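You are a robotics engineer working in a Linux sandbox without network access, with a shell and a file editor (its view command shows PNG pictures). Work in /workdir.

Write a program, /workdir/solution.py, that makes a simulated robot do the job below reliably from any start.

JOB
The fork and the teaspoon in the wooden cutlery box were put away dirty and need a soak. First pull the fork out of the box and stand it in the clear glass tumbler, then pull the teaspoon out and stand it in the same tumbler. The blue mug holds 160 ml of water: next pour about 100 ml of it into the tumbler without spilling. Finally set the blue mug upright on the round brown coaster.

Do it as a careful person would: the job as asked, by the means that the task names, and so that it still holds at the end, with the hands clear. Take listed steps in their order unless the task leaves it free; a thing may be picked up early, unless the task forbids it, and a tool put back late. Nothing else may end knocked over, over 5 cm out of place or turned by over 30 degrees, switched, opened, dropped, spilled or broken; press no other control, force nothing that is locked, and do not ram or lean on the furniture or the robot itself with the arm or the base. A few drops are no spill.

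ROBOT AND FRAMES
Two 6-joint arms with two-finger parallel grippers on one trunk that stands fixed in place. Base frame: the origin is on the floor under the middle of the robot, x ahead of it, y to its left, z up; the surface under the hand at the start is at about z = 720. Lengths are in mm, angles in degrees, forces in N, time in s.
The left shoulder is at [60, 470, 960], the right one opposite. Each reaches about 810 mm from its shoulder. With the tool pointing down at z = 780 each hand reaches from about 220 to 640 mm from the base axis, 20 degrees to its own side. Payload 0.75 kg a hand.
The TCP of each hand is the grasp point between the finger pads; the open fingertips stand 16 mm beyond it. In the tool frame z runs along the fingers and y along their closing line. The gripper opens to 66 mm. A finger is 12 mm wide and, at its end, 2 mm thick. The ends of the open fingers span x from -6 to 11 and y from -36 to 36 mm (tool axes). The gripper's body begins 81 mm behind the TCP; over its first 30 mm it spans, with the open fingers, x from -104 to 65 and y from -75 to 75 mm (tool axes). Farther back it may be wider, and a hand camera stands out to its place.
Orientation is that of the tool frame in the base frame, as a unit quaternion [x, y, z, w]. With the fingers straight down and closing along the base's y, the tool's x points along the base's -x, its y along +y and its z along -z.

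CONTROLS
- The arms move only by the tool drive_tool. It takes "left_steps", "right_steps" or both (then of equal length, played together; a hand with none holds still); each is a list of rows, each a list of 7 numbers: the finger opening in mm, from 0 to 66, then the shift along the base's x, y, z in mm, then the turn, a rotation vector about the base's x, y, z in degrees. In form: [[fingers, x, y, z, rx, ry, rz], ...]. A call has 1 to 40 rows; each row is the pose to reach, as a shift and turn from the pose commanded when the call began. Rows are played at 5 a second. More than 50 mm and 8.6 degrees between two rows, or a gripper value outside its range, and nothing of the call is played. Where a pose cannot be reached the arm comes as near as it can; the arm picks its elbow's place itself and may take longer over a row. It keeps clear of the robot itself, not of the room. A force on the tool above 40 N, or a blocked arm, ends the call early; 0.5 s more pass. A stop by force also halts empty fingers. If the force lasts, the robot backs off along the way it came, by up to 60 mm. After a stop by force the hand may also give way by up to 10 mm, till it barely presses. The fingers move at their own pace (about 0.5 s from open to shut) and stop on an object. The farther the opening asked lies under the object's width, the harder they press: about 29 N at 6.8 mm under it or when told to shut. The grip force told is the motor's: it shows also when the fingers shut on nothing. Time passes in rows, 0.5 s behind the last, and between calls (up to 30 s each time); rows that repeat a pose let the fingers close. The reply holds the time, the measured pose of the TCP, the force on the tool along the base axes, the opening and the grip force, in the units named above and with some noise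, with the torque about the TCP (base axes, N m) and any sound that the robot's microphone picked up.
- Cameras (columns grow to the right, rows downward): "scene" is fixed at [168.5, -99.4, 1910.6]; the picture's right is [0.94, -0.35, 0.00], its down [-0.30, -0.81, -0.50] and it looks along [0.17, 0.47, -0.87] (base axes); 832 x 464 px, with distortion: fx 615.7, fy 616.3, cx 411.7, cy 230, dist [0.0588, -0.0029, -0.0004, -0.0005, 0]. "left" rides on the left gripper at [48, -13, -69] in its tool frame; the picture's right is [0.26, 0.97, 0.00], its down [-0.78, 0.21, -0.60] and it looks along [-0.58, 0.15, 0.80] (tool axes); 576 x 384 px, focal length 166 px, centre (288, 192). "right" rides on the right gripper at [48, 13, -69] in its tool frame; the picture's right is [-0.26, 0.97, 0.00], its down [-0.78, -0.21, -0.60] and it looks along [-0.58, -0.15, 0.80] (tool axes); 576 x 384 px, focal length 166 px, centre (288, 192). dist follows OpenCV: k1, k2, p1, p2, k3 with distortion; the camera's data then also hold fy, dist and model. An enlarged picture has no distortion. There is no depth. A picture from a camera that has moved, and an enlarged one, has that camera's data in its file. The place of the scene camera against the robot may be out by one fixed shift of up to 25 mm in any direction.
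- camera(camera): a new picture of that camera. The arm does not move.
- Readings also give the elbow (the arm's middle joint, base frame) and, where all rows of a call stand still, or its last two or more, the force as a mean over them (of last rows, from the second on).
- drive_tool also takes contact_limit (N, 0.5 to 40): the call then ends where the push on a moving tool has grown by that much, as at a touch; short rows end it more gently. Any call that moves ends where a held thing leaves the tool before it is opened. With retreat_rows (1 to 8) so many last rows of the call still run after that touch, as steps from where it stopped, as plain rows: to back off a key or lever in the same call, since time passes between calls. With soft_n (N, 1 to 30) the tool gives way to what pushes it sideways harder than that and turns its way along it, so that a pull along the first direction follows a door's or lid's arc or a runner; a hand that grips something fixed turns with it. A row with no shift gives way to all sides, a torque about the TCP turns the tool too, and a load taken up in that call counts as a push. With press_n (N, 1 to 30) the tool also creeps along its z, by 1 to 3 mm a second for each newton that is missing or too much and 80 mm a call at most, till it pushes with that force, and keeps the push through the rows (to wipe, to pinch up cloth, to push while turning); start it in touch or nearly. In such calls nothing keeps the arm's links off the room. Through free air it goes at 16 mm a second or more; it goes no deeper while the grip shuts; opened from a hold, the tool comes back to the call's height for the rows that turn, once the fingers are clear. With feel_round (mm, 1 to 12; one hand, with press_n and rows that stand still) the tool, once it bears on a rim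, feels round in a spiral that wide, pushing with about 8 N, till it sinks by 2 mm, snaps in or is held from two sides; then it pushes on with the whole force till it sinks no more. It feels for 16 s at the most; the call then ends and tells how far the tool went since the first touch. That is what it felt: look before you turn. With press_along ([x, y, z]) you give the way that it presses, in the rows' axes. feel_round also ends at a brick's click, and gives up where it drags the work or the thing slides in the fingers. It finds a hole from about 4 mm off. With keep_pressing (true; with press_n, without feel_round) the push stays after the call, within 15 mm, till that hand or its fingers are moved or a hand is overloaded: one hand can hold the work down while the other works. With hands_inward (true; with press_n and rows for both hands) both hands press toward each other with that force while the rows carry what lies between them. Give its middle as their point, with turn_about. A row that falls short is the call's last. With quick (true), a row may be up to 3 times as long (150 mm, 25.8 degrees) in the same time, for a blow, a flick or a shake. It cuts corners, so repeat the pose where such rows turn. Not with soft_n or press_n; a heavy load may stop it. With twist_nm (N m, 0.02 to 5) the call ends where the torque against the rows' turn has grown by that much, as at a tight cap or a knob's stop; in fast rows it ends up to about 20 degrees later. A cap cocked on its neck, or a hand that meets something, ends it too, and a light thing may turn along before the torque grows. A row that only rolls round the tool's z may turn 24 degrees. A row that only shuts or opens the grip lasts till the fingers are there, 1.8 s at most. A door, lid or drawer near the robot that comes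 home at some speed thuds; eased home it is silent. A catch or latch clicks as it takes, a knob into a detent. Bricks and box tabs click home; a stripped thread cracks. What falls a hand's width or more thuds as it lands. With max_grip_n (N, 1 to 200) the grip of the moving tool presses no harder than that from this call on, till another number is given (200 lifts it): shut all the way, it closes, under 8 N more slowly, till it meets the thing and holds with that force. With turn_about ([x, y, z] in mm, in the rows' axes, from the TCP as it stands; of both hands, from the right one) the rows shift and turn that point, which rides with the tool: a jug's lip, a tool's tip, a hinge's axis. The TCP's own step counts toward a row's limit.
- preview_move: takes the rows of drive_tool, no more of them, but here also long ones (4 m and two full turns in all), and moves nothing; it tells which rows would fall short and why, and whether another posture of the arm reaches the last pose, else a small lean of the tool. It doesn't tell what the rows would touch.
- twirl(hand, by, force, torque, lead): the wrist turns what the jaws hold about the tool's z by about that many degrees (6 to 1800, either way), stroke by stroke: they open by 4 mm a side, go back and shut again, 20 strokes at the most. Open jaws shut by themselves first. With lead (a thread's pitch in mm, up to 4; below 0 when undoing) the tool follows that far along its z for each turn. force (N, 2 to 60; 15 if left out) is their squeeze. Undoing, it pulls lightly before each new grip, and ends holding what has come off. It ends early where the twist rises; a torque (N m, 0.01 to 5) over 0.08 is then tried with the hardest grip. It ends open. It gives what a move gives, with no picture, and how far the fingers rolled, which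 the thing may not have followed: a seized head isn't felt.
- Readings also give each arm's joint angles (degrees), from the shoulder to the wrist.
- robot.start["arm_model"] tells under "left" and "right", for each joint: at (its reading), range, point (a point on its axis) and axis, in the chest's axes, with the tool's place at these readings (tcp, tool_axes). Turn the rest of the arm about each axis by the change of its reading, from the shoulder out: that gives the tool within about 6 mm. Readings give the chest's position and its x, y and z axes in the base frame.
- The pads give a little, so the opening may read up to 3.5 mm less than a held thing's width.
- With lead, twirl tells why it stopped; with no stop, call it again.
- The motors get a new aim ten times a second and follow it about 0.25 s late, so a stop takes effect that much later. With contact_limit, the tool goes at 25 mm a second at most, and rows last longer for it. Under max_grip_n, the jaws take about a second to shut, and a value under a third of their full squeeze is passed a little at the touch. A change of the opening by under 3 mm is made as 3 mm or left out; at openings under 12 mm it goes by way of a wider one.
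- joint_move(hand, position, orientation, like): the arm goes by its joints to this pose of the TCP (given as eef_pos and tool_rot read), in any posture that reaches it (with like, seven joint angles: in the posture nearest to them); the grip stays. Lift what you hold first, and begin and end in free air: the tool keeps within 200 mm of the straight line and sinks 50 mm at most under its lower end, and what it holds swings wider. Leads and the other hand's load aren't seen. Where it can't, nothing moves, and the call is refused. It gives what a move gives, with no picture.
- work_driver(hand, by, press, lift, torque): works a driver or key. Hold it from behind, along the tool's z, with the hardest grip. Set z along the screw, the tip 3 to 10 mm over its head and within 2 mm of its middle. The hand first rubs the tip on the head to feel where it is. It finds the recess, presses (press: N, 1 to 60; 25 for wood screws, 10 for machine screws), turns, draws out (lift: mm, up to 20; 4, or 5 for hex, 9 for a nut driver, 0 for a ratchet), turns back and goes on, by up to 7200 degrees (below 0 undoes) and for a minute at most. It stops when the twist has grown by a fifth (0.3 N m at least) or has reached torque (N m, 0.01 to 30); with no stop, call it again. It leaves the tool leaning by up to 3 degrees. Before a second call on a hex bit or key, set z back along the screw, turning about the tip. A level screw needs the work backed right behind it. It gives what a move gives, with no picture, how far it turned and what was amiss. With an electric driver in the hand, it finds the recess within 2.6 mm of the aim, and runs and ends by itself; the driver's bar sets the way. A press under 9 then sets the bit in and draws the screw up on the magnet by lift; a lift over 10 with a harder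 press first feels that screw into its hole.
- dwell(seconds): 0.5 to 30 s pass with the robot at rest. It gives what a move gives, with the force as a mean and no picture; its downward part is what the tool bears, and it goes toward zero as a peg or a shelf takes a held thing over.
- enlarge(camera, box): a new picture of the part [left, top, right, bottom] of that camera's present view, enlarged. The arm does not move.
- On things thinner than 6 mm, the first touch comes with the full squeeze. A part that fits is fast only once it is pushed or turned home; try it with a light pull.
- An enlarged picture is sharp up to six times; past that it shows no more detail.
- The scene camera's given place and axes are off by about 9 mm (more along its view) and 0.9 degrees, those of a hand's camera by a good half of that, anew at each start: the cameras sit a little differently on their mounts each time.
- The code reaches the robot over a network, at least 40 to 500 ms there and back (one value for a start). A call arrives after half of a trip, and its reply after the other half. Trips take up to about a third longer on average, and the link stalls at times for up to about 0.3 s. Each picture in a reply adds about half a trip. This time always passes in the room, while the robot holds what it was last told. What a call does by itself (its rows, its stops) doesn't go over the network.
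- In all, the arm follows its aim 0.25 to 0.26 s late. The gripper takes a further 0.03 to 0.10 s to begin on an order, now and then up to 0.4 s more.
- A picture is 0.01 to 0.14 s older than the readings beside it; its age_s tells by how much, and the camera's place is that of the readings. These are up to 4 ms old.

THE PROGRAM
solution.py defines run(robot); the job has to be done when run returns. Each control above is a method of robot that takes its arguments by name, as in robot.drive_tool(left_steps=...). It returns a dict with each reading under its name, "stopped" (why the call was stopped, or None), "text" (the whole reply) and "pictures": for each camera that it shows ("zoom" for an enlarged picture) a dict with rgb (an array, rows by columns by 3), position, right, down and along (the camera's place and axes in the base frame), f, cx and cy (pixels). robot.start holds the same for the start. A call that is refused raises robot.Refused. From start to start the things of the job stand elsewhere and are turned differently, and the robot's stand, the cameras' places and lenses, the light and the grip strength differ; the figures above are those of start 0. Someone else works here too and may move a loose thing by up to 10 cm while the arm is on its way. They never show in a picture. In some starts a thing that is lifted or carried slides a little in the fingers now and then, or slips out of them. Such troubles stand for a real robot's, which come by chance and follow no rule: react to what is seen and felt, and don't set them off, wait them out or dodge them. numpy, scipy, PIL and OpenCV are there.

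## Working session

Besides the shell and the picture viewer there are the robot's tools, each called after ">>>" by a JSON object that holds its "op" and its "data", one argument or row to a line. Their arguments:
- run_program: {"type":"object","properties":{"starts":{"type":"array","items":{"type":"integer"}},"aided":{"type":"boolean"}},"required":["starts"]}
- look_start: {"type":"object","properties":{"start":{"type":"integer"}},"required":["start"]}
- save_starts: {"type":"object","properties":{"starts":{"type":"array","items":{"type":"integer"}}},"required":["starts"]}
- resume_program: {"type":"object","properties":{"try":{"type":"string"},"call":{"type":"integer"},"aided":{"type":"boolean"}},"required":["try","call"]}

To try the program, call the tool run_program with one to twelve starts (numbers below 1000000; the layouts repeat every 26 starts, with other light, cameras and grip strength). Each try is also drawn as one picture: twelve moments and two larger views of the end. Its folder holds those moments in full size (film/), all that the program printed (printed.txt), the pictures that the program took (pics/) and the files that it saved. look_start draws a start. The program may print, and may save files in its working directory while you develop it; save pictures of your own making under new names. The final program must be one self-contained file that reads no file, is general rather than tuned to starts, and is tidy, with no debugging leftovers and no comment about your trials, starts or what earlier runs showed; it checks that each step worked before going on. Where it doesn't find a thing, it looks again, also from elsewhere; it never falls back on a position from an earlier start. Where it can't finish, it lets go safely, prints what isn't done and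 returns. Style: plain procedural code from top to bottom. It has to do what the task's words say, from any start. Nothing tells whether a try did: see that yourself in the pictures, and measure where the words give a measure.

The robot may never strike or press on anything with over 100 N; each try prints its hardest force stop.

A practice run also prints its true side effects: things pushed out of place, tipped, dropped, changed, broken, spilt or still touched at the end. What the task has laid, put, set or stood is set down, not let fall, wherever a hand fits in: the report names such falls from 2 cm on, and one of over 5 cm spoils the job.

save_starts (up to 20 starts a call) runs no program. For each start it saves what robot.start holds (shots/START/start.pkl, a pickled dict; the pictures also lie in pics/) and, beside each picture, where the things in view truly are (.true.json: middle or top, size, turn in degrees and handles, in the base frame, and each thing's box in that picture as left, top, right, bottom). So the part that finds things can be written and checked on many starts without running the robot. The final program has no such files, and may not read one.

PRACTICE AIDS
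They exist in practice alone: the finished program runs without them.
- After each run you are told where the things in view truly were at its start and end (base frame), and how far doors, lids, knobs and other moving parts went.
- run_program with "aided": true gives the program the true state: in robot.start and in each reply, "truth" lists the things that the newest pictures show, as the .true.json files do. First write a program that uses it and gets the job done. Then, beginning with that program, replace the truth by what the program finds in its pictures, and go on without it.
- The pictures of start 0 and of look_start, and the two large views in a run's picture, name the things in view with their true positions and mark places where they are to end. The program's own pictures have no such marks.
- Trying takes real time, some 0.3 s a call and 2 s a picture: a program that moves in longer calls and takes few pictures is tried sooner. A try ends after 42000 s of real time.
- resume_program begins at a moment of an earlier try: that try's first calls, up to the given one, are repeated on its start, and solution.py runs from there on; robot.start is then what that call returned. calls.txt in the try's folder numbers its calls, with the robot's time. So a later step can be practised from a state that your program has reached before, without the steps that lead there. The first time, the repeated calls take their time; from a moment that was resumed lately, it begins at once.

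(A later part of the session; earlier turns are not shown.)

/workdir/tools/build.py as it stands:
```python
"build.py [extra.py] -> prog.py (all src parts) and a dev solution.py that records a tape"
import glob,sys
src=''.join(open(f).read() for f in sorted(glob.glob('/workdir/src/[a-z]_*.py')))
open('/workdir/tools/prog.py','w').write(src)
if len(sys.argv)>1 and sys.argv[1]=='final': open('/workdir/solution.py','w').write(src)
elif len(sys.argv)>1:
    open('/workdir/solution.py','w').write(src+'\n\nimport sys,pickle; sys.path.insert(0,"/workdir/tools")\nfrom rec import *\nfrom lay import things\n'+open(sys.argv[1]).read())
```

```bash
cd /workdir && cat src/d_*.py src/e_*.py
```

```text
# ---------------------------------------------------------------- finding the things

def mug_outline(viewer):
    """The rim's near white-to-blue border, and its far outer edge, each with the bluer side on its right."""
    toward = bearing(viewer)
    return np.concatenate([ring(38.3, 94.6, toward - 105, toward + 105, 43),
                           ring(39.8, 93.4, toward + 270, toward + 90, 37)])


def tumbler_outline(viewer):
    return np.concatenate([ring(39.6, 91), ring(37.5, 91), ring(33.5, TUMBLER_FLOOR),
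                           flanks(viewer, (36, 8), (39.3, 85))])


def coaster_outline(viewer):
    return ring(50, 4, count=81)


def cutlery_outline(name, first=0):
    """An outline maker for a piece from one row of its profile up."""
    y, z, half = PROFILES[name].T
    parts = [dashes(np.c_[side * half, y, z][first:], 2.5) for side in (1, -1)]
    if name == "fork":
        parts += [dashes(np.c_[side * half / 3, y, z][8:], 2.5) for side in (1, -1)]
    return lambda viewer: np.concatenate(parts)


OUTLINES = {"box": box_outline, "tumbler": tumbler_outline, "mug": mug_outline, "coaster": coaster_outline}
GOOD_FIT = {"box": 0.42, "tumbler": 0.36, "mug": 0.4, "coaster": 0.42}


def likeness(pic, name, spots):
    """How much the picture looks like the thing standing at each of these poses, by edges and colours."""
    seen_from = (undo(eye(pic, rig["errors"])) @ spots).astype(np.float32)

    def colours(radius, height):
        return sample(tones(pic), pixels(pic, placed(seen_from, ring(radius, height, count=13)[:, 0])))

    def ramp(value, low, high):
        return np.clip((value - low) / (high - low), 0, 1)

    if name == "box":
        fits = agreement(pic, *strokes(pic, seen_from, box_outline(Z)[::2]), 1.5).mean(-1)
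        inside = colours(27, 95)
        return (fits + 0.1) * ramp(inside[..., 1].mean(1), 0.1, 0.25) * ramp(
            np.median(colours(100, 30)[..., 0], 1) - inside[..., 0].mean(1), 0.05, 0.45)
    radius, height = TOPS[name]
    fits = agreement(pic, *strokes(pic, seen_from, ring(radius, height, count=25)), 1.5).mean(-1) + 0.1
    inside, outside = colours(0.65 * radius, height), np.quantile(colours(1.45 * radius, height), 0.7, 1)
    blue = ramp(-inside[..., 1], 0.2, 0.45).mean(1)
    if name == "jar":
        return fits * blue**2
    if name == "kettle":
        return fits * ramp(inside[..., 0].mean(1), 4.4, 4.1) * ramp(np.abs(inside[..., 1]).mean(1), 0.3, 0.15)
    if name == "mug":
        wall = ramp(-colours(39, 60)[..., 1], 0.15, 0.4).mean(1)
        return fits * ramp(wall, 0, 0.25) * ramp(blue, 0.4, 0.1) * ramp(inside[..., 1].mean(1), 0.4, 0.25)
    redder = np.median(inside[..., 2], 1) - outside[:, 2]
    if name == "coaster":
        return fits * ramp(redder, 0.04, 0.16) * ramp(inside[..., 0].std(1), 0.3, 0.15)
    return fits * ramp(redder, 0.16, 0.06) * ramp(np.median(inside[..., 1], 1), 0.05, 0.25)


def candidates(pics, name, around, reach, slack=1):
    """The three likeliest poses of a thing within reach (x, y) of a pose, each with its likeness.

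    The pictures may disagree by slack steps of the search.
    """
    xs, ys = (np.arange(-half, half + 1, 6.0) for half in reach)
    x, y = grid(xs, ys)
    spots = shifted(around, np.c_[x, y, 0 * x])
    total, views = 0, 0
    for pic in pics:
        tops = placed(undo(true_pose(pic["joints"], rig["errors"])), place(spots) + TOPS[name][1] * Z)
        seen = unhidden(tops, blinds())
        one = np.float32(likeness(pic, name, spots) * seen).reshape(len(xs), -1)
        total += (0.2 * one + 0.8 * cv2.dilate(one, np.ones((2 * slack + 1,) * 2, np.uint8))).ravel() * seen
        views += seen
    vacant = gap(carried(spots, np.array([(0, 0, 50, 10.0)])), [name, "uncharted", *PROFILES]) > 0
    total *= vacant / np.maximum(views, (len(pics) + 1) // 2)
    found = []
    for _ in range(3):
        best = total.argmax()
        found.append((spots[best], total[best]))
        total[np.hypot(x - x[best], y - y[best]) < 60] = -1
    return found


def upright(T, height):
    """The pose stood upright about its point at this height."""
    return pose(placed(T, height * Z) - height * Z, spin(Z, bearing(T[:, 0])))


def handle_bearing(pic, mug):
    """The way the mug's handle points: where blue shows beside the body."""
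    ways = np.arange(0, 360, 3.0)
    points = placed(spin_poses(ways), np.array([(50, 0, 82), (62, 0, 78), (71, 0, 66), (73, 0, 52), (70, 0, 38),
                                                (61, 0, 26), (50, 0, 19.0)]))
    viewer = place(eye(pic, rig["errors"])) - place(mug)
    share = (np.linspace(0, MUG_HEIGHT, 12) - points[..., 2:]) / (viewer[2] - points[..., 2:])
    free = size(points[..., None, :2] + share[..., None] * (viewer - points)[..., None, :2]).min(-1) > 42
    blue = np.clip(-sample(tones(pic), project(pic, points + place(mug)))[..., 1], 0, 0.6)
    beside = np.minimum(np.roll(blue, 8, 0), np.roll(blue, -8, 0))
    votes = (free * (blue - beside - 0.15)).sum(1) / np.sqrt(free.sum(1) + 1)
    return ways[sum(np.roll(votes, step) for step in (-1, 0, 1)).argmax()]


def surround(name, T, margin):
    """Points that frame a thing in a picture."""
    half, top = {"box": (62, 150), "coaster": (50, 6), "mug": (52, 95)}.get(name, (42, 95))
    return placed(T, np.concatenate([ring(half + margin, z, count=9)[:, 0] for z in (0, top)]))


def in_view(outline_from, T, balls):
    """An outline maker that leaves out what the balls hide of a thing at T, all in the tool frame."""
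    def visible(viewer):
        pieces = outline_from(viewer)
        seen = unhidden(placed(T, pieces[:, 0]), balls)
        return pieces[seen] if seen.mean() > 0.12 else pieces
    return visible


def measure(name, guess, doubt=6.0, learn=False):
    """Fit a thing standing near the guess in a new close picture. Returns the picture, or None if it isn't there."""
    pic = close_view(surround(name, guess, 20 + 1.2 * doubt))
    height, tilt = (0.3, 0.1) if learn else (2.0, 0.6)
    spread = [doubt, doubt, height, tilt, tilt, min(doubt, 10) / 1.5 if name == "box" else 0.01] if doubt else None
    outline = in_view(OUTLINES[name], undo(tool()) @ guess, blinds())
    T, score = fit([marked_blue(pic) if name == "mug" else pic], outline, guess, spread,
                   tries=12000 if name == "box" else 4000, learn_above=GOOD_FIT[name] + 0.05 if learn else None)
    note("measure", name, T, score, pic, guess)
    if score < GOOD_FIT[name]:
        return None
    T = upright(T, TOPS[name][1])
    world.update({piece: T @ undo(world[name]) @ world[piece] for piece in inside if inside[piece] == name})
    world[name] = T
    return pic


def still_there(name):
    """Measure a thing again from where the hand is. False only where it should be in view and is not."""
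    seen = unhidden(placed(undo(tool()) @ world[name], ring(*TOPS[name])[:, 0]), blinds())
    note("seen", name, seen.mean())
    return seen.mean() < (0.3 if name == "tumbler" else 0.45) or measure(name, world[name], 4) is not None


def coaster_under_mug(pic):
    """Whether a picture shows the coaster's brown edge evenly around the near side of the mug's foot."""
    foot = shifted(world["mug"], -COASTER_HEIGHT * Z)
    toward = bearing(place(undo(foot) @ eye(pic, rig["errors"])))
    within, edge, beyond = (ring(radius, 4, toward - 95, toward + 95, 51) for radius in (45, 50, 60))
    T = fit([pic], lambda viewer: edge, foot, [5, 5, 2, 0.6, 0.6, 0.01], tries=4000)[0]
    redness = [np.median(sample(tones(pic), project(pic, placed(T, arc[:, 0])))[:, 2]) for arc in (within, beyond)]
    note("off", size((place(T) - place(foot))[:2]), redness[0] - redness[1])
    return redness[0] > redness[1] + 0.06 and size((place(T) - place(foot))[:2]) < 13


def without(pic, names):
    """A copy of a picture that lacks the edges of these pieces of cutlery, or of the tumbler's rim."""
    pic = {key: value for key, value in pic.items() if key != "edges"}
    for name in names:
        if name in PROFILES:
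            y, z, half = PROFILES[name].T
            border = np.r_[np.c_[half, y, z], np.c_[-half, y, z][::-1]]
        else:
            border = np.r_[ring(39.6, 91), ring(37.5, 91, 360, 0)].reshape(-1, 3)
        border = [project(pic, placed(world[name], border)).round().astype(np.int32)]
        cv2.polylines(cv2.fillPoly(edges(pic, 0), border, 0), border, True, 0, 4)
    return pic


def find_piece(pics, name, poses):
    """Fit a piece near the likeliest of many poses. Returns its pose and score."""
    pics = [without(pic, {"tumbler", *inside} - {name}) for pic in pics]
    outline, rough = cutlery_outline(name), 0
    for pic in pics:
        parts = np.array_split(undo(eye(pic, rig["errors"])) @ poses, 1 + len(poses) // 4000)
        rough += np.concatenate([agreement(pic, *strokes(pic, part, outline(Z)[::3]), 3.0).mean(-1) for part in parts])
    found = []
    for _ in range(5):
        best = poses[rough.argmax()]
        fits = [fit([pic], outline, best, [2.5, 2, 2, 2, 4, 4], tries=1800, blur=3.0, pivot=pose(spine(name)[7, :3]))
                for pic in pics]
        found.append((fits[0][0], np.mean([score for _, score in fits]), fits))
        rough[(size(place(poses) - place(best)) < 12) & (poses[:, :3, 0] @ best[:3, 0] > 0.5)] = -1
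    T, score, fits = max(found, key=lambda result: result[1])
    for pic, one in zip(pics, fits):
        note("piece", name, *one, pic, T)
    return T, score


def note(*args):
    pass


# ---------------------------------------------------------------- moving and looking

def take_on(name, hold, way_up):
    """Record that a thing is in the fingers, with the tool at hold in its frame, and the tool's way up with it."""
    del world[name]
    inside.pop(name, None)
    lifted[name] = way_up @ undo(hold)
    rig.update(held=name, hold=hold)


def part_with_load():
    """Record that the held thing is out of the fingers, and where it left them."""
    world[rig["held"]] = tool() @ undo(rig["hold"])
    if rig["held"] == "mug":
        world["mug"] = upright(world["mug"], 0)
        world["mug"][2, 3] = min(world["mug"][2, 3], TABLE + COASTER_HEIGHT)
    rig.update(held=None, hold=None, weight=0.0)


def play(path, speed, spin_rate, weight=None):
    """Follow a path. In a stretched arm friction alone can read as a push, so there it goes on once, more slowly."""
    stopped = follow(path, speed, spin_rate, weight)
    if stopped and "force" in stopped and joints()[2] < 75:
        stopped = follow(path[size(path - joints()).argmin():], speed / 2, spin_rate / 2, weight)
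    if stopped and "left the tool" in stopped and rig["held"]:
        part_with_load()
    if stopped:
        raise Trouble("a move ended early: " + stopped)


def grip(*openings):
    rig["opening"] = openings[-1]
    drive([[opening, 0, 0, 0, 0, 0, 0] for opening in openings + openings[-1:]])


def pace():
    return (85.0, 20.0) if rig["held"] == "mug" else (120.0, 26.0)


def ways_to(goal):
    """Arched ways from here to a tool pose, each with its merit. A held mug tilts no more than at the ends."""
    u = np.linspace(0, 1, 25)
    s = (u * u * (3 - 2 * u))[:, None]
    direct = true_pose(joints() * (1 - s) + joints_for(goal) * s, rig["errors"])
    if rig["held"] == "mug":
        mugs = direct @ undo(rig["hold"])
        direct = levelled(mugs, np.interp(s[:, 0], [0, 1], tilt_of(mugs[[0, -1]])) + 3) @ rig["hold"]
    rise, inward = grid([0, 30, 60, 100, 150, 210], [0, 50, 110, -60])
    home = unit((shoulder() - place(direct)) * [1, 1, 0])
    ways = shifted(direct, np.sin(np.pi * u)[:, None] * (rise[:, None, None] * Z + inward[:, None, None] * home))
    merits = rate(ways[:, 1:-1, None], rig["opening"], load_balls(), enough=45).mean(1)
    jerky = np.abs(np.diff(joints_for(ways), axis=1)).max((1, 2)) > 28
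    return ways, merits - 1000 * jerky - 0.02 * np.hypot(rise, inward)


def travel(goal):
    ways, merits = ways_to(goal)
    if merits.max() < -60:
        raise Trouble("there is no free way for the arm")
    play(joints_for(ways[merits.argmax(), 1:]), *pace())


def slide(goal, speed=50.0, within=None):
    """Go straight to a tool pose, and creep after it until the tool is within so many millimetres."""
    play(joints_for(between(tool(), goal, 9)[1:]), speed, pace()[1])
    for _ in range(3 if within else 0):
        if size(place(tool()) - place(goal)) < within:
            break
        play(joints_for(goal)[None], 10.0, 4.0)
    note("slid", place(tool()) - place(goal)) if within else None


def vantage(name, T, avoid=(), near=None, slant=28, margin=15):
    """A tool pose with a free, slanting view of a thing, close to a posture and unlike those to avoid."""
    chance = np.random.default_rng(len(avoid))
    heading, pitch, roll, up, across, distance = chance.uniform(-1, 1, (6, 2500))
    middle = place(T) + 0.7 * TOPS[name][1] * Z
    if rig["held"] == "mug":
        R = spin(Z, 180 * heading) @ axes(rig["hold"])
    else:
        R = facing(bearing(middle - shoulder()) + 60 * heading, 28 + 34 * pitch, 105 * roll)
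    rays = rotated(R, unit(np.c_[0.3 * up - 0.08, across * (1.1 if rig["held"] else 0.4), np.ones(len(up))]))
    eyes = middle - rays * (310 + 80 * distance)[:, None]
    poses = pose(eyes - rotated(R, place(rig["lens"])), R)
    merit = rate(poses[:, None], rig["opening"], load_balls(), enough=45) * (poses[:, 2, 3] > TABLE + 235)
    poses, eyes, rays, distance, merit = (values[merit > 25] for values in (poses, eyes, rays, distance, merit))
    if not len(poses):
        raise Trouble("there is no place from which to see the " + name)
    points = placed(T, np.concatenate([ring(TOPS[name][0] + margin, z, count=9)[:, 0] for z in (3, TOPS[name][1])]))
    sight = points[:, None] + (eyes[:, None, None] - points[:, None]) * np.linspace(0.05, 0.8, 10)[:, None]
    seen = unhidden(placed(undo(poses), points), blinds()) & (
        gap(np.concatenate([sight, 0 * sight[..., :1]], -1), [name, "uncharted", *PROFILES]) > 0)
    askew = np.abs(np.degrees(np.arccos(-rays[:, 2])) - (40 if name == "box" else slant))
    q = joints_for(poses)
    merit = (0.5 * merit + 150 * seen.mean(1) - 0.8 * askew - 0.02 * askew**2 - 5 * distance
             - (0.45 if rig["held"] == "mug" else 0.15) * size(q - (joints() if near is None else joints_for(near))))
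    for other in avoid:
        merit += 0.6 * np.minimum(size(q - joints_for(other)), 85)
    for best in np.argsort(-merit)[:12]:
        if ways_to(poses[best])[1].max() > 0:
            break
    return poses[best]


def locate(name, guesses=None, doubt=6.0, near=None, learn=False):
    """Measure where a thing stands. Where it isn't at a guess, search wide pictures and look from elsewhere."""
    guesses, missed, used = guesses or [(world[name], 1.0)], [], []
    for _ in range(8):
        guess = max(guesses, key=lambda g: g[1] * 0.4**sum(size(place(g[0]) - m) < 25 for m in missed))[0]
        used.append(vantage(name, guess, used if missed and size(place(guess) - missed[-1]) < 25 else (), near))
        travel(used[-1])
        pic = measure(name, guess, doubt, learn)
        if pic is not None:
            if name == "mug" and not learn:
                world[name] = pose(place(world[name]), spin(Z, handle_bearing(pic, world[name])))
            return pic
        missed.append(place(guess))
        guesses += [found for found in candidates([wide_view()], name, guess, (132, 132)) if found[1] > 0.25]
        doubt = max(doubt, 10)
    raise Trouble("the %s was not found" % name)


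def calibrate_camera():
    """Find the hand camera's mount and colour cast from the grey fingers, which fill its picture's lower corners."""
    grip(OPEN)
    pic = wide_view()
    cast = np.roll(pic["rgb"], 110, 1)[-25:, :220].mean((0, 1)) / [1, 1.04, 1.08]
    rig.update({key: pic[key] for key in ("lens", "f", "cx", "cy")}, balance=cast.mean() / cast)
    fit([pic], finger_outline, np.eye(4), [0.3, 0.3, 0.3, 0.1, 0.1, 0.1], True, learn_above=0.5)


def survey():
    """Wide pictures of the table from above."""
    calibrate_camera()
    pics = []
    for inward, radius, pitch in ((-20, 290, -5), (10, 290, -8), (28, 270, 10), (48, 260, -10), (62, 270, -8),
                                  (70, 300, 10), (55, 380, -10)):
        heading = -SIDE[rig["hand"]] * inward
        T = pose(shoulder() * [1, 1, 0] + spin(Z, heading) @ [radius, 0, 1100], facing(heading, pitch))
        play(np.linspace(joints(), joints_for(T), 8)[1:], 170, 30)
        pics.append(wide_view())
    return pics


def guesses_in(pics, name, slack):
    middle = pose([430, 470 if rig["hand"] == "left" else -250, TABLE])
    return candidates(pics, name, middle, (264, 540), slack)


def calibrate_arm(name):
    """Learn the arm's errors from three more views of a thing that has just been measured."""
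    used, good = [tool()], 0
    for _ in range(5):
        used.append(vantage(name, world[name], used))
        travel(used[-1])
        good += measure(name, world[name], 0, learn=True) is not None
        if good == 3:
            rig["calibrated"] = True
            return
    raise Trouble("the views of the %s do not agree" % name)


def chart_table():
    """Choose the arm that has the things before it, calibrate it on the box, and find everything else."""
    world.clear()
    inside.clear()
    world.update(dict.fromkeys(("table", "stand", "arms", "uncharted"), pose(TABLE * Z)))
    for hand in ("left", "right"):
        take_hand(hand)
        park()
    for hand in ("right", "left", "right"):
        take_hand(hand)
        pics = survey()
        note("hand", [guesses_in(pics, name, 3)[0][1] for name in ("mug", "coaster", "box")], pics)
        if np.mean([guesses_in(pics, name, 3)[0][1] for name in ("mug", "coaster")]) > 0.4:
            break
        park()
    locate("box", guesses_in(pics, "box", 3), 18, learn=True)
    world["wall"] = world["box"]
    calibrate_arm("box")
    world["wall"] = world["box"]
    for name in PROFILES:
        world[name], inside[name] = world["box"] @ pose(IN_BOX[name]), "box"
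    for name in ("kettle", "jar", "mug", "tumbler", "coaster"):
        spot, likely = guesses_in(pics, name, 1)[0]
        note("likely", name, spot, likely)
        if likely > 0.44:
            world[name] = spot
    del world["uncharted"]
    for name in ("coaster", "mug", "tumbler"):
        locate(name, guesses_in(pics, name, 1), 10)
    world["far end"] = pose([0, max(world[name][1, 3] for name in TOPS if name in world), TABLE])


def use_hand(hand):
    """Go on with this hand, which is calibrated on the mug when it is first needed."""
    if hand != rig["hand"]:
        park()
        resting[rig["hand"]] = dict(rig)
        take_hand(hand)
        if hand in resting:
            rig.update(resting[hand], readings=rig["readings"])
            locate("mug", doubt=12)
    if not rig["calibrated"]:
        world["uncharted"] = world["table"]
        calibrate_camera()
        locate("mug", doubt=18, learn=True)
        calibrate_arm("mug")
        del world["uncharted"]
```

```bash
cd /workdir && cat src/f_*.py
```

```text
def approach(name, planner):
    """Measure a thing, go to the start of the path planned to it, and look once more.

    Returns the path, corrected by that last look, and what else the planner chose.
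    """
    for again in range(3):
        was = world[name]
        locate(name, near=planner()[0][0])
        moved = apart(world[name], was) > 14
        if moved and name == "tumbler" and "tumbler" in inside.values():
            sight_in_tumbler([piece for piece in inside if inside[piece] == "tumbler"])
        (path, choice), planned = planner(), place(world[name])
        travel(path[0])
        if still_there(name) or (again and not moved):
            return shifted(path, place(world[name]) - planned), choice
    raise Trouble("the %s does not stay in its place" % name)


# ---------------------------------------------------------------- the fork and the teaspoon

ABOVE_BOX = {"fork": 4, "teaspoon": 6}
SEEN_AT_REST = {"fork": 0.39, "teaspoon": 0.28}


def sight_in_box(name, spread=(2.5, 2, 2, 1.5, 2, 2.5)):
    """Fit the part of a piece that stands out of the box. Returns its pose and the fit's score."""
    guess = world[name]
    frame = np.concatenate([spine(name)[6:, :3] + [x, 0, z] for x in (-35, 35) for z in (-20, 20)])
    pic = close_view(placed(guess, frame))
    outline = in_view(cutlery_outline(name, ABOVE_BOX[name]), undo(tool()) @ guess, blinds())
    T, score = fit([pic], outline, guess, spread, tries=round(2400 * spread[0]))
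    note("piece", name, T, score, pic, guess)
    return T, score


def sight_in_hand():
    """Fit the held piece in the fingers, where they don't hide it. Returns whether it was seen."""
    name, guess = rig["held"], undo(rig["hold"])
    points = spine(name)[:, :3]
    if unhidden(placed(guess, points), finger_balls(3)).mean() < 0.3:
        return False
    pic = close_view(placed(tool() @ guess, np.concatenate([points - [35, 15, 0], points + [35, 15, 0]])))
    T, score = fit([pic], in_view(cutlery_outline(name), guess, blinds()), guess, [2, 1, 2.5, 4, 2.5, 2], True)
    note("held", name, T, score, pic, guess)
    if score > 0.42:
        rig["hold"] = undo(T)
    return score > 0.42


def sight_in_tumbler(names):
    """Record how these pieces lean in the tumbler, seen from two places or else four. Returns those that don't."""
    toward, roll, lean, aside = grid(np.arange(0, 360, 3), [0, 40, 140, 180, -140, -40], [28, 34, 40],
                                     [-16, -8, 0, 8, 16])
    foot = np.c_[np.sqrt(37**2 - aside**2) - 78 * np.tan(np.radians(lean)), aside, 0 * aside + TUMBLER_FLOOR + 2]
    missing, pics, used = list(names), [], []
    while missing and len(pics) < 4:
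        for _ in range(2):
            used.append(vantage("tumbler", world["tumbler"], used, slant=10, margin=60))
            travel(used[-1])
            if measure("tumbler", world["tumbler"]) is None:
                locate("tumbler")
            pics.append(close_view(surround("tumbler", shifted(world["tumbler"], 55 * Z), 58)))
        for name in list(missing):
            T, score = find_piece(pics[-2:], name, leaning(name, toward, roll, lean, foot))
            if score > SEEN_AT_REST[name]:
                world[name], inside[name] = T, "tumbler"
                missing.remove(name)
    return missing


def take_piece(name):
    grip(CUTLERY_OPENING)
    path, hold = approach("box", lambda: plan_piece(name))
    note("grasp", name, joints_for(path[3]), "steep", np.degrees(np.arcsin(np.hypot(hold[1, 2], hold[2, 2]))).round())
    T, score = sight_in_box(name)
    if score < 0.42:
        other, better = sight_in_box(name, (9, 4, 4, 3, 6, 15))
        if better > max(0.42, score + 0.1):
            world[name] = other
            raise Trouble("the %s has shifted in the box" % name)
    if score < 0.35:
        raise Trouble("the %s is not in the box" % name)
    path = shifted(path, place(T) - place(world[name]))
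    slide(path[3], 40, 1.5)
    grip(20, 0)
    take_on(name, hold, path[3:])
    play(joints_for(path[4:]), 60, 20)
    note("lifted", reading("grip_width"), reading("finger_force"), place(tool()) - place(path[-1]))
    if not sight_in_hand():
        world[name], inside[name] = T, "box"
        locate("box")
        if sight_in_box(name)[1] > 0.5:
            rig.update(held=None, hold=None)
            raise Trouble("the fingers missed the " + name)
        take_on(name, hold, path[3:])


def release_piece():
    part_with_load()
    grip(14, 24, 36)
    slide(tool() @ pose([0, 0, -60]), 50)
    grip(OPEN)


def stand_piece(name):
    """Take a piece, stand it in the tumbler and see that it stays there. One that slipped out is looked for first."""
    if not rig["held"] and name not in inside:
        if apart(world[name], world["tumbler"]) < 180 and not sight_in_tumbler([name]):
            return
        world[name], inside[name] = lifted[name][0], "box"
    if not rig["held"]:
        take_piece(name)
    path = approach("tumbler", plan_stand)[0]
    foot = spine(name)[0, :3]
    planned = placed(path @ undo(rig["hold"]), foot)
    sight_in_hand()
    path = shifted(path, planned - placed(path @ undo(rig["hold"]), foot))
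    note("stand", name, joints_for(path[-1]))
    play(joints_for(path[:-1]), 50, 20)
    slide(path[-1], 35, 2.5)
    note("snap", "down", world["tumbler"], "tumbler")
    sight_in_hand()
    if not still_there("tumbler") or apart(tool() @ undo(rig["hold"]) @ pose(foot), world["tumbler"]) > 48:
        play(joints_for(path[::-1]), 50, 20)
        raise Trouble("the %s went past the tumbler" % name)
    release_piece()
    if name in sight_in_tumbler([piece for piece in PROFILES if piece == name or inside.get(piece) == "tumbler"]):
        raise Trouble("the %s does not stand in the tumbler" % name)


# ---------------------------------------------------------------- the mug

FILLING, WANTED, LEEWAY = 160.0, 100.0, 14.0
LIFTING_REACH = 585.0
# A brisk pour as shares of its swing, five a second, and the degrees it goes beyond the tilt that a slow pour needs.
# A slow trickle would leave the lip as scattered drops.
SWING = np.array([0.06, 0.19, 0.38, 0.57, 0.76, 0.91, 0.97, 1, 1, 0.94, 0.76, 0.56, 0.36, 0.17, 0.04, 0, 0])
OVERSWING = 4.45
# What the mug may have done in the fingers (stayed, swung or slid): the slide, the doubt, and a handicap on the score.
HOLD_CHANGES = [(0, [1, 2, 3, 4, 3, 3], 0), (0, [1.5, 5, 8, 9, 5, 7], 0.03), (20, [1, 3, 8, 4, 3, 3], 0.03)]


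def volume(level, tilt):
    """Millilitres in the tilted mug under a surface that meets its axis at this height."""
    x = np.linspace(-1, 1, 101) * MUG_BORE
    depth = np.maximum(np.asarray(level)[..., None] - MUG_FLOOR + np.multiply.outer(np.tan(np.radians(tilt)), x), 0)
    return (2 * np.sqrt(MUG_BORE**2 - x**2) * depth).sum(-1) * (x[1] - x[0]) / 1000


def tilt_keeping(millilitres):
    tilts = np.arange(85.0, 0, -1)
    return np.interp(millilitres, volume(MUG_HEIGHT - MUG_BORE * np.tan(np.radians(tilts)), tilts), tilts)


def water_line(pic, mug):
    """The height at the mug's axis of the plane in which the wall turns cooler in colour, and how clear that step is."""
    viewer, up = place(undo(mug) @ eye(pic, rig["errors"])), mug[2, :3]
    wall, levels = ring(MUG_BORE, 0, count=121)[:, 0], np.arange(8, 80, 0.25)
    points = wall + (levels[:, None] - wall @ up / up[2])[..., None] * Z
    mouth = points + (viewer - points) * (MUG_HEIGHT - points[..., 2:]) / (viewer[2] - points[..., 2:])
    seen = (size(mouth[..., :2]) < MUG_BORE - 1) & (np.abs(points[..., 2] - 51) < 41)
    seen &= unhidden(placed(undo(true_pose(pic["joints"], rig["errors"])) @ mug, points), finger_balls(rig["opening"]))
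    warmth = sample(tones(pic), project(pic, placed(mug, points)))[..., 1]
    step = cv2.filter2D(warmth, -1, np.sign(np.arange(-10.0, 11))[:, None] / 10)
    seen = cv2.erode(seen.astype(np.uint8), np.ones((21, 1)))
    clear = (np.clip(step, -0.1, 0.1) * seen).sum(1) / np.maximum(seen.sum(1), 15)
    return levels[clear.argmax()], clear.max()


def water_in(pic, mug):
    level, clear = water_line(pic, mug)
    note("water", level, "%.3f tilt %.1f ml %.0f w %.1f" % (clear, tilt_of(mug), volume(level, tilt_of(mug)), reading("grip_width")))
    return float(volume(level, tilt_of(mug))) if clear > 0.018 else None


def sight_mug_in_hand():
    """Fit the mug in the fingers, where it can swing and slide. Returns the millilitres seen in it, or None."""
    guess, pinch = undo(rig["hold"]), place(rig["hold"] @ pose([4, 0, 6]))
    pic = close_view(placed(tool() @ guess, np.concatenate([ring(52, 95)[:, 0], ring(36, 8)[:, 0]])))
    if reading("grip_width") < 1:
        part_with_load()
        raise Trouble("the mug is not in the fingers")
    fits, blue, rim = [], marked_blue(pic), in_view(mug_outline, guess, finger_balls(0) * [1, 1, 1, 0.7])
    for slid, spread, handicap in HOLD_CHANGES:
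        T, score = fit([blue], rim, guess @ pose(-slid * Z), spread, True, tries=12000, blur=5.0,
                       pivot=pose(pinch + slid * Z, spin(Z, bearing(pinch))))
        fits.append((T, score - handicap))
    T, score = max(fits, key=lambda result: result[1])
    note("held", "mug", T, score, pic, guess)
    if score < 0.3:
        return None
    rig.update(hold=undo(T), middle=placed(T, 42 * Z))
    return water_in(pic, tool() @ T)


def check_hold():
    """Put the mug back, to be taken anew, once its rim has slid close to the fingertips."""
    if place(rig["hold"])[2] > MUG_HEIGHT - 4:
        put_back()
        raise Trouble("the mug slid in the fingers")


def take_mug(planner):
    grip(44)
    path = approach("mug", planner)[0]
    note("grasp", "mug", joints_for(path[2]), "slant %.0f" % (180 - tilt_of(path[2])), "clear", gap(arm_balls(path, 44), ["mug"]).min())
    slide(path[2], 35, 1.2)
    grip(34, 26, 20, 15, 0)
    take_on("mug", undo(world["mug"]) @ tool(), shifted(tool(), np.outer([0, 50], Z)))
    sight_mug_in_hand()
    play(joints()[None], 10, 4, weight=1.0)
    slide(path[3], 25)
    sight_mug_in_hand()
    check_hold()


def release_mug(standing):
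    """Lower the mug to a pose till what is under it bears it, open the fingers and draw them out."""
    sight_mug_in_hand()
    slide(shifted(standing, 12 * Z) @ rig["hold"], 40, 2)
    slide(shifted(standing, -1 * Z) @ rig["hold"], 12)
    play(joints()[None], 10, 4, weight=0.0)
    note("snap", "set", standing, "coaster")
    part_with_load()
    grip(14, 22, 30)
    slide(tool() @ pose([0, 0, -55]), 40)
    grip(OPEN)


def put_back():
    """Return the held thing, if there is one, to where it was taken from."""
    if not rig["held"]:
        return
    way = lifted[rig["held"]]
    above = way[-1] @ rig["hold"]
    if apart(above, tool()) > 25:
        travel(above)
    if rig["held"] == "mug":
        release_mug(way[0])
    else:
        play(joints_for(way[::-1] @ rig["hold"]), 50, 20)
        release_piece()


def carry_mug(spot):
    """Take the mug and stand it on a spot of the table."""
    if not rig["held"]:
        take_mug(lambda: plan_carry(spot))
    path = plan_setting(spot)[0]
    travel(path[0])
    release_mug(path[2] @ undo(rig["hold"]))
    locate("mug")


def fetch_mug():
    """Where the mug stands too far out for the working arm to lift, have the other arm stand it between the two."""
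    worker = nearer_hand("box")
    if rig["held"] or reach_to(world["mug"], worker) > LIFTING_REACH:
        use_hand("left" if worker == "right" else "right")
        carry_mug(free_spot(SIDE))
    use_hand(worker)


def pour():
    """Take the mug and pour the wanted amount in a brisk swing, with another if the water line tells of too little."""
    if not water["full"]:
        water["full"] = water_in(locate("mug"), world["mug"]) or FILLING
    if water["poured"] > WANTED - LEEWAY:
        return
    if not rig["held"]:
        attempt(fetch_mug)
        take_mug(plan_mug)
    heading = HEADINGS[approach("tumbler", plan_pour)[1]]

    def tilted(tilts):
        return joints_for(pour_poses(rig["hold"], heading, np.array(tilts)) @ rig["hold"])

    sight_mug_in_hand()
    check_hold()
    play(tilted(np.linspace(HIGH_TILT, READY_TILT, 6)), 45, 10)
    note("pour", heading, tilted([READY_TILT, 75]).round().tolist())
    sight_mug_in_hand()
    for _ in range(2):
        play(tilted([READY_TILT]), 20, 8)
        topping_up = (WANTED - water["poured"]) / 8 if water["poured"] > LEEWAY else 0
        peak = min(tilt_keeping(water["full"] - WANTED) + OVERSWING + topping_up, 79)
        steps = np.vstack([joints(), tilted(READY_TILT + SWING * (peak - READY_TILT))])
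        if perform(steps, np.ones(len(steps))):
            play(steps[-1:], 90, 28)
        left = sight_mug_in_hand()
        water["poured"] = water["full"] - left if left else WANTED
        note("poured", peak, water)
        note("snap", "poured", world["tumbler"], "tumbler")
        if water["poured"] > WANTED - LEEWAY:
            break
    play(tilted(np.linspace(READY_TILT, HIGH_TILT, 6)), 45, 10)


def set_mug_down():
    """Set the mug on the coaster, with a new hold if this one won't reach, and see that it stands in its middle."""
    if rig["held"] and setting_merits(rig["hold"][None], on_coaster(), 0.4)[0].max() < 10:
        carry_mug(free_spot({rig["hand"], nearer_hand("coaster")}))
    if not rig["held"]:
        use_hand(nearer_hand("coaster"))
        take_mug(lambda: plan_carry(on_coaster()))
    check_hold()
    path = approach("coaster", lambda: plan_setting(on_coaster()))[0]
    release_mug(path[2] @ undo(rig["hold"]))
    pic = locate("mug")
    left = water_in(pic, world["mug"])
    if left:
        water["poured"] = water["full"] - left
    if not coaster_under_mug(pic):
        raise Trouble("the mug does not stand in the middle of the coaster")


# ---------------------------------------------------------------- the job

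def check_result():
    missing = sight_in_tumbler(PROFILES)
    if missing:
        raise Trouble("the %s is no longer seen in the tumbler" % missing[0])
    if abs(water["poured"] - WANTED) > 20:
        raise Trouble("%.0f ml were poured instead of %.0f" % (water["poured"], WANTED))


def back_off():
    """Draw empty fingers back from whatever they are near, or raise what they hold."""
    if rig["held"]:
        rise = np.clip(TABLE + 125 - carried(tool(), load_balls())[:, 2].min(), 0, 45 if rig["held"] == "mug" else 120)
        goal = shifted(tool(), rise * (Z + 0.15 * unit(shoulder() - place(tool()))))
    else:
        grip(max(rig["opening"], 30))
        goal = tool() @ pose([0, 0, -55 * (tool()[2, 3] < TABLE + 190)])
    stopped = follow(joints_for(between(tool(), goal, 6)), 40)
    if stopped and "left the tool" in stopped and rig["held"]:
        part_with_load()


def attempt(step, *things):
    """Do a step of the job, going on from wherever it had got to when it meets trouble."""
    for _ in range(5):
        try:
            return step(*things)
        except (Trouble, rig["robot"].Refused) as trouble:
            print("Trying again: %s." % trouble)
            note("retry", trouble)
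            back_off()
    return step(*things)


def clear_hand():
    """Put back what the hand still holds and take the arm away from the table."""
    try:
        attempt(put_back)
        attempt(park)
    except (Trouble, rig["robot"].Refused) as trouble:
        print("The %s hand could not be cleared: %s." % (rig["hand"], trouble))


def run(robot):
    rig.update(robot=robot, readings=robot.start)
    resting.clear()
    water.update(full=None, poured=0.0)
    to_do = ["stand the fork", "stand the teaspoon", "pour the water", "set the mug on the coaster", "confirm the result"]
    try:
        attempt(chart_table)
        attempt(fetch_mug)
        attempt(stand_piece, "fork")
        to_do.pop(0)
        attempt(stand_piece, "teaspoon")
        to_do.pop(0)
        attempt(pour)
        to_do.pop(0)
        attempt(set_mug_down)
        to_do.pop(0)
        check_result()
        print("The job is done: about %.0f ml were poured." % water["poured"])
    except (Trouble, robot.Refused) as trouble:
        print("Stopping, since %s. Not done: %s." % (trouble, ", ".join(to_do)))
        note("stop", trouble)
        back_off()
    clear_hand()
```

```bash
cd /workdir && python3 tools/build.py v/dev.py && python3 -c "import ast;ast.parse(open('solution.py').read())" && cp -r src src_ctx7
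```

```text
(no output)
```

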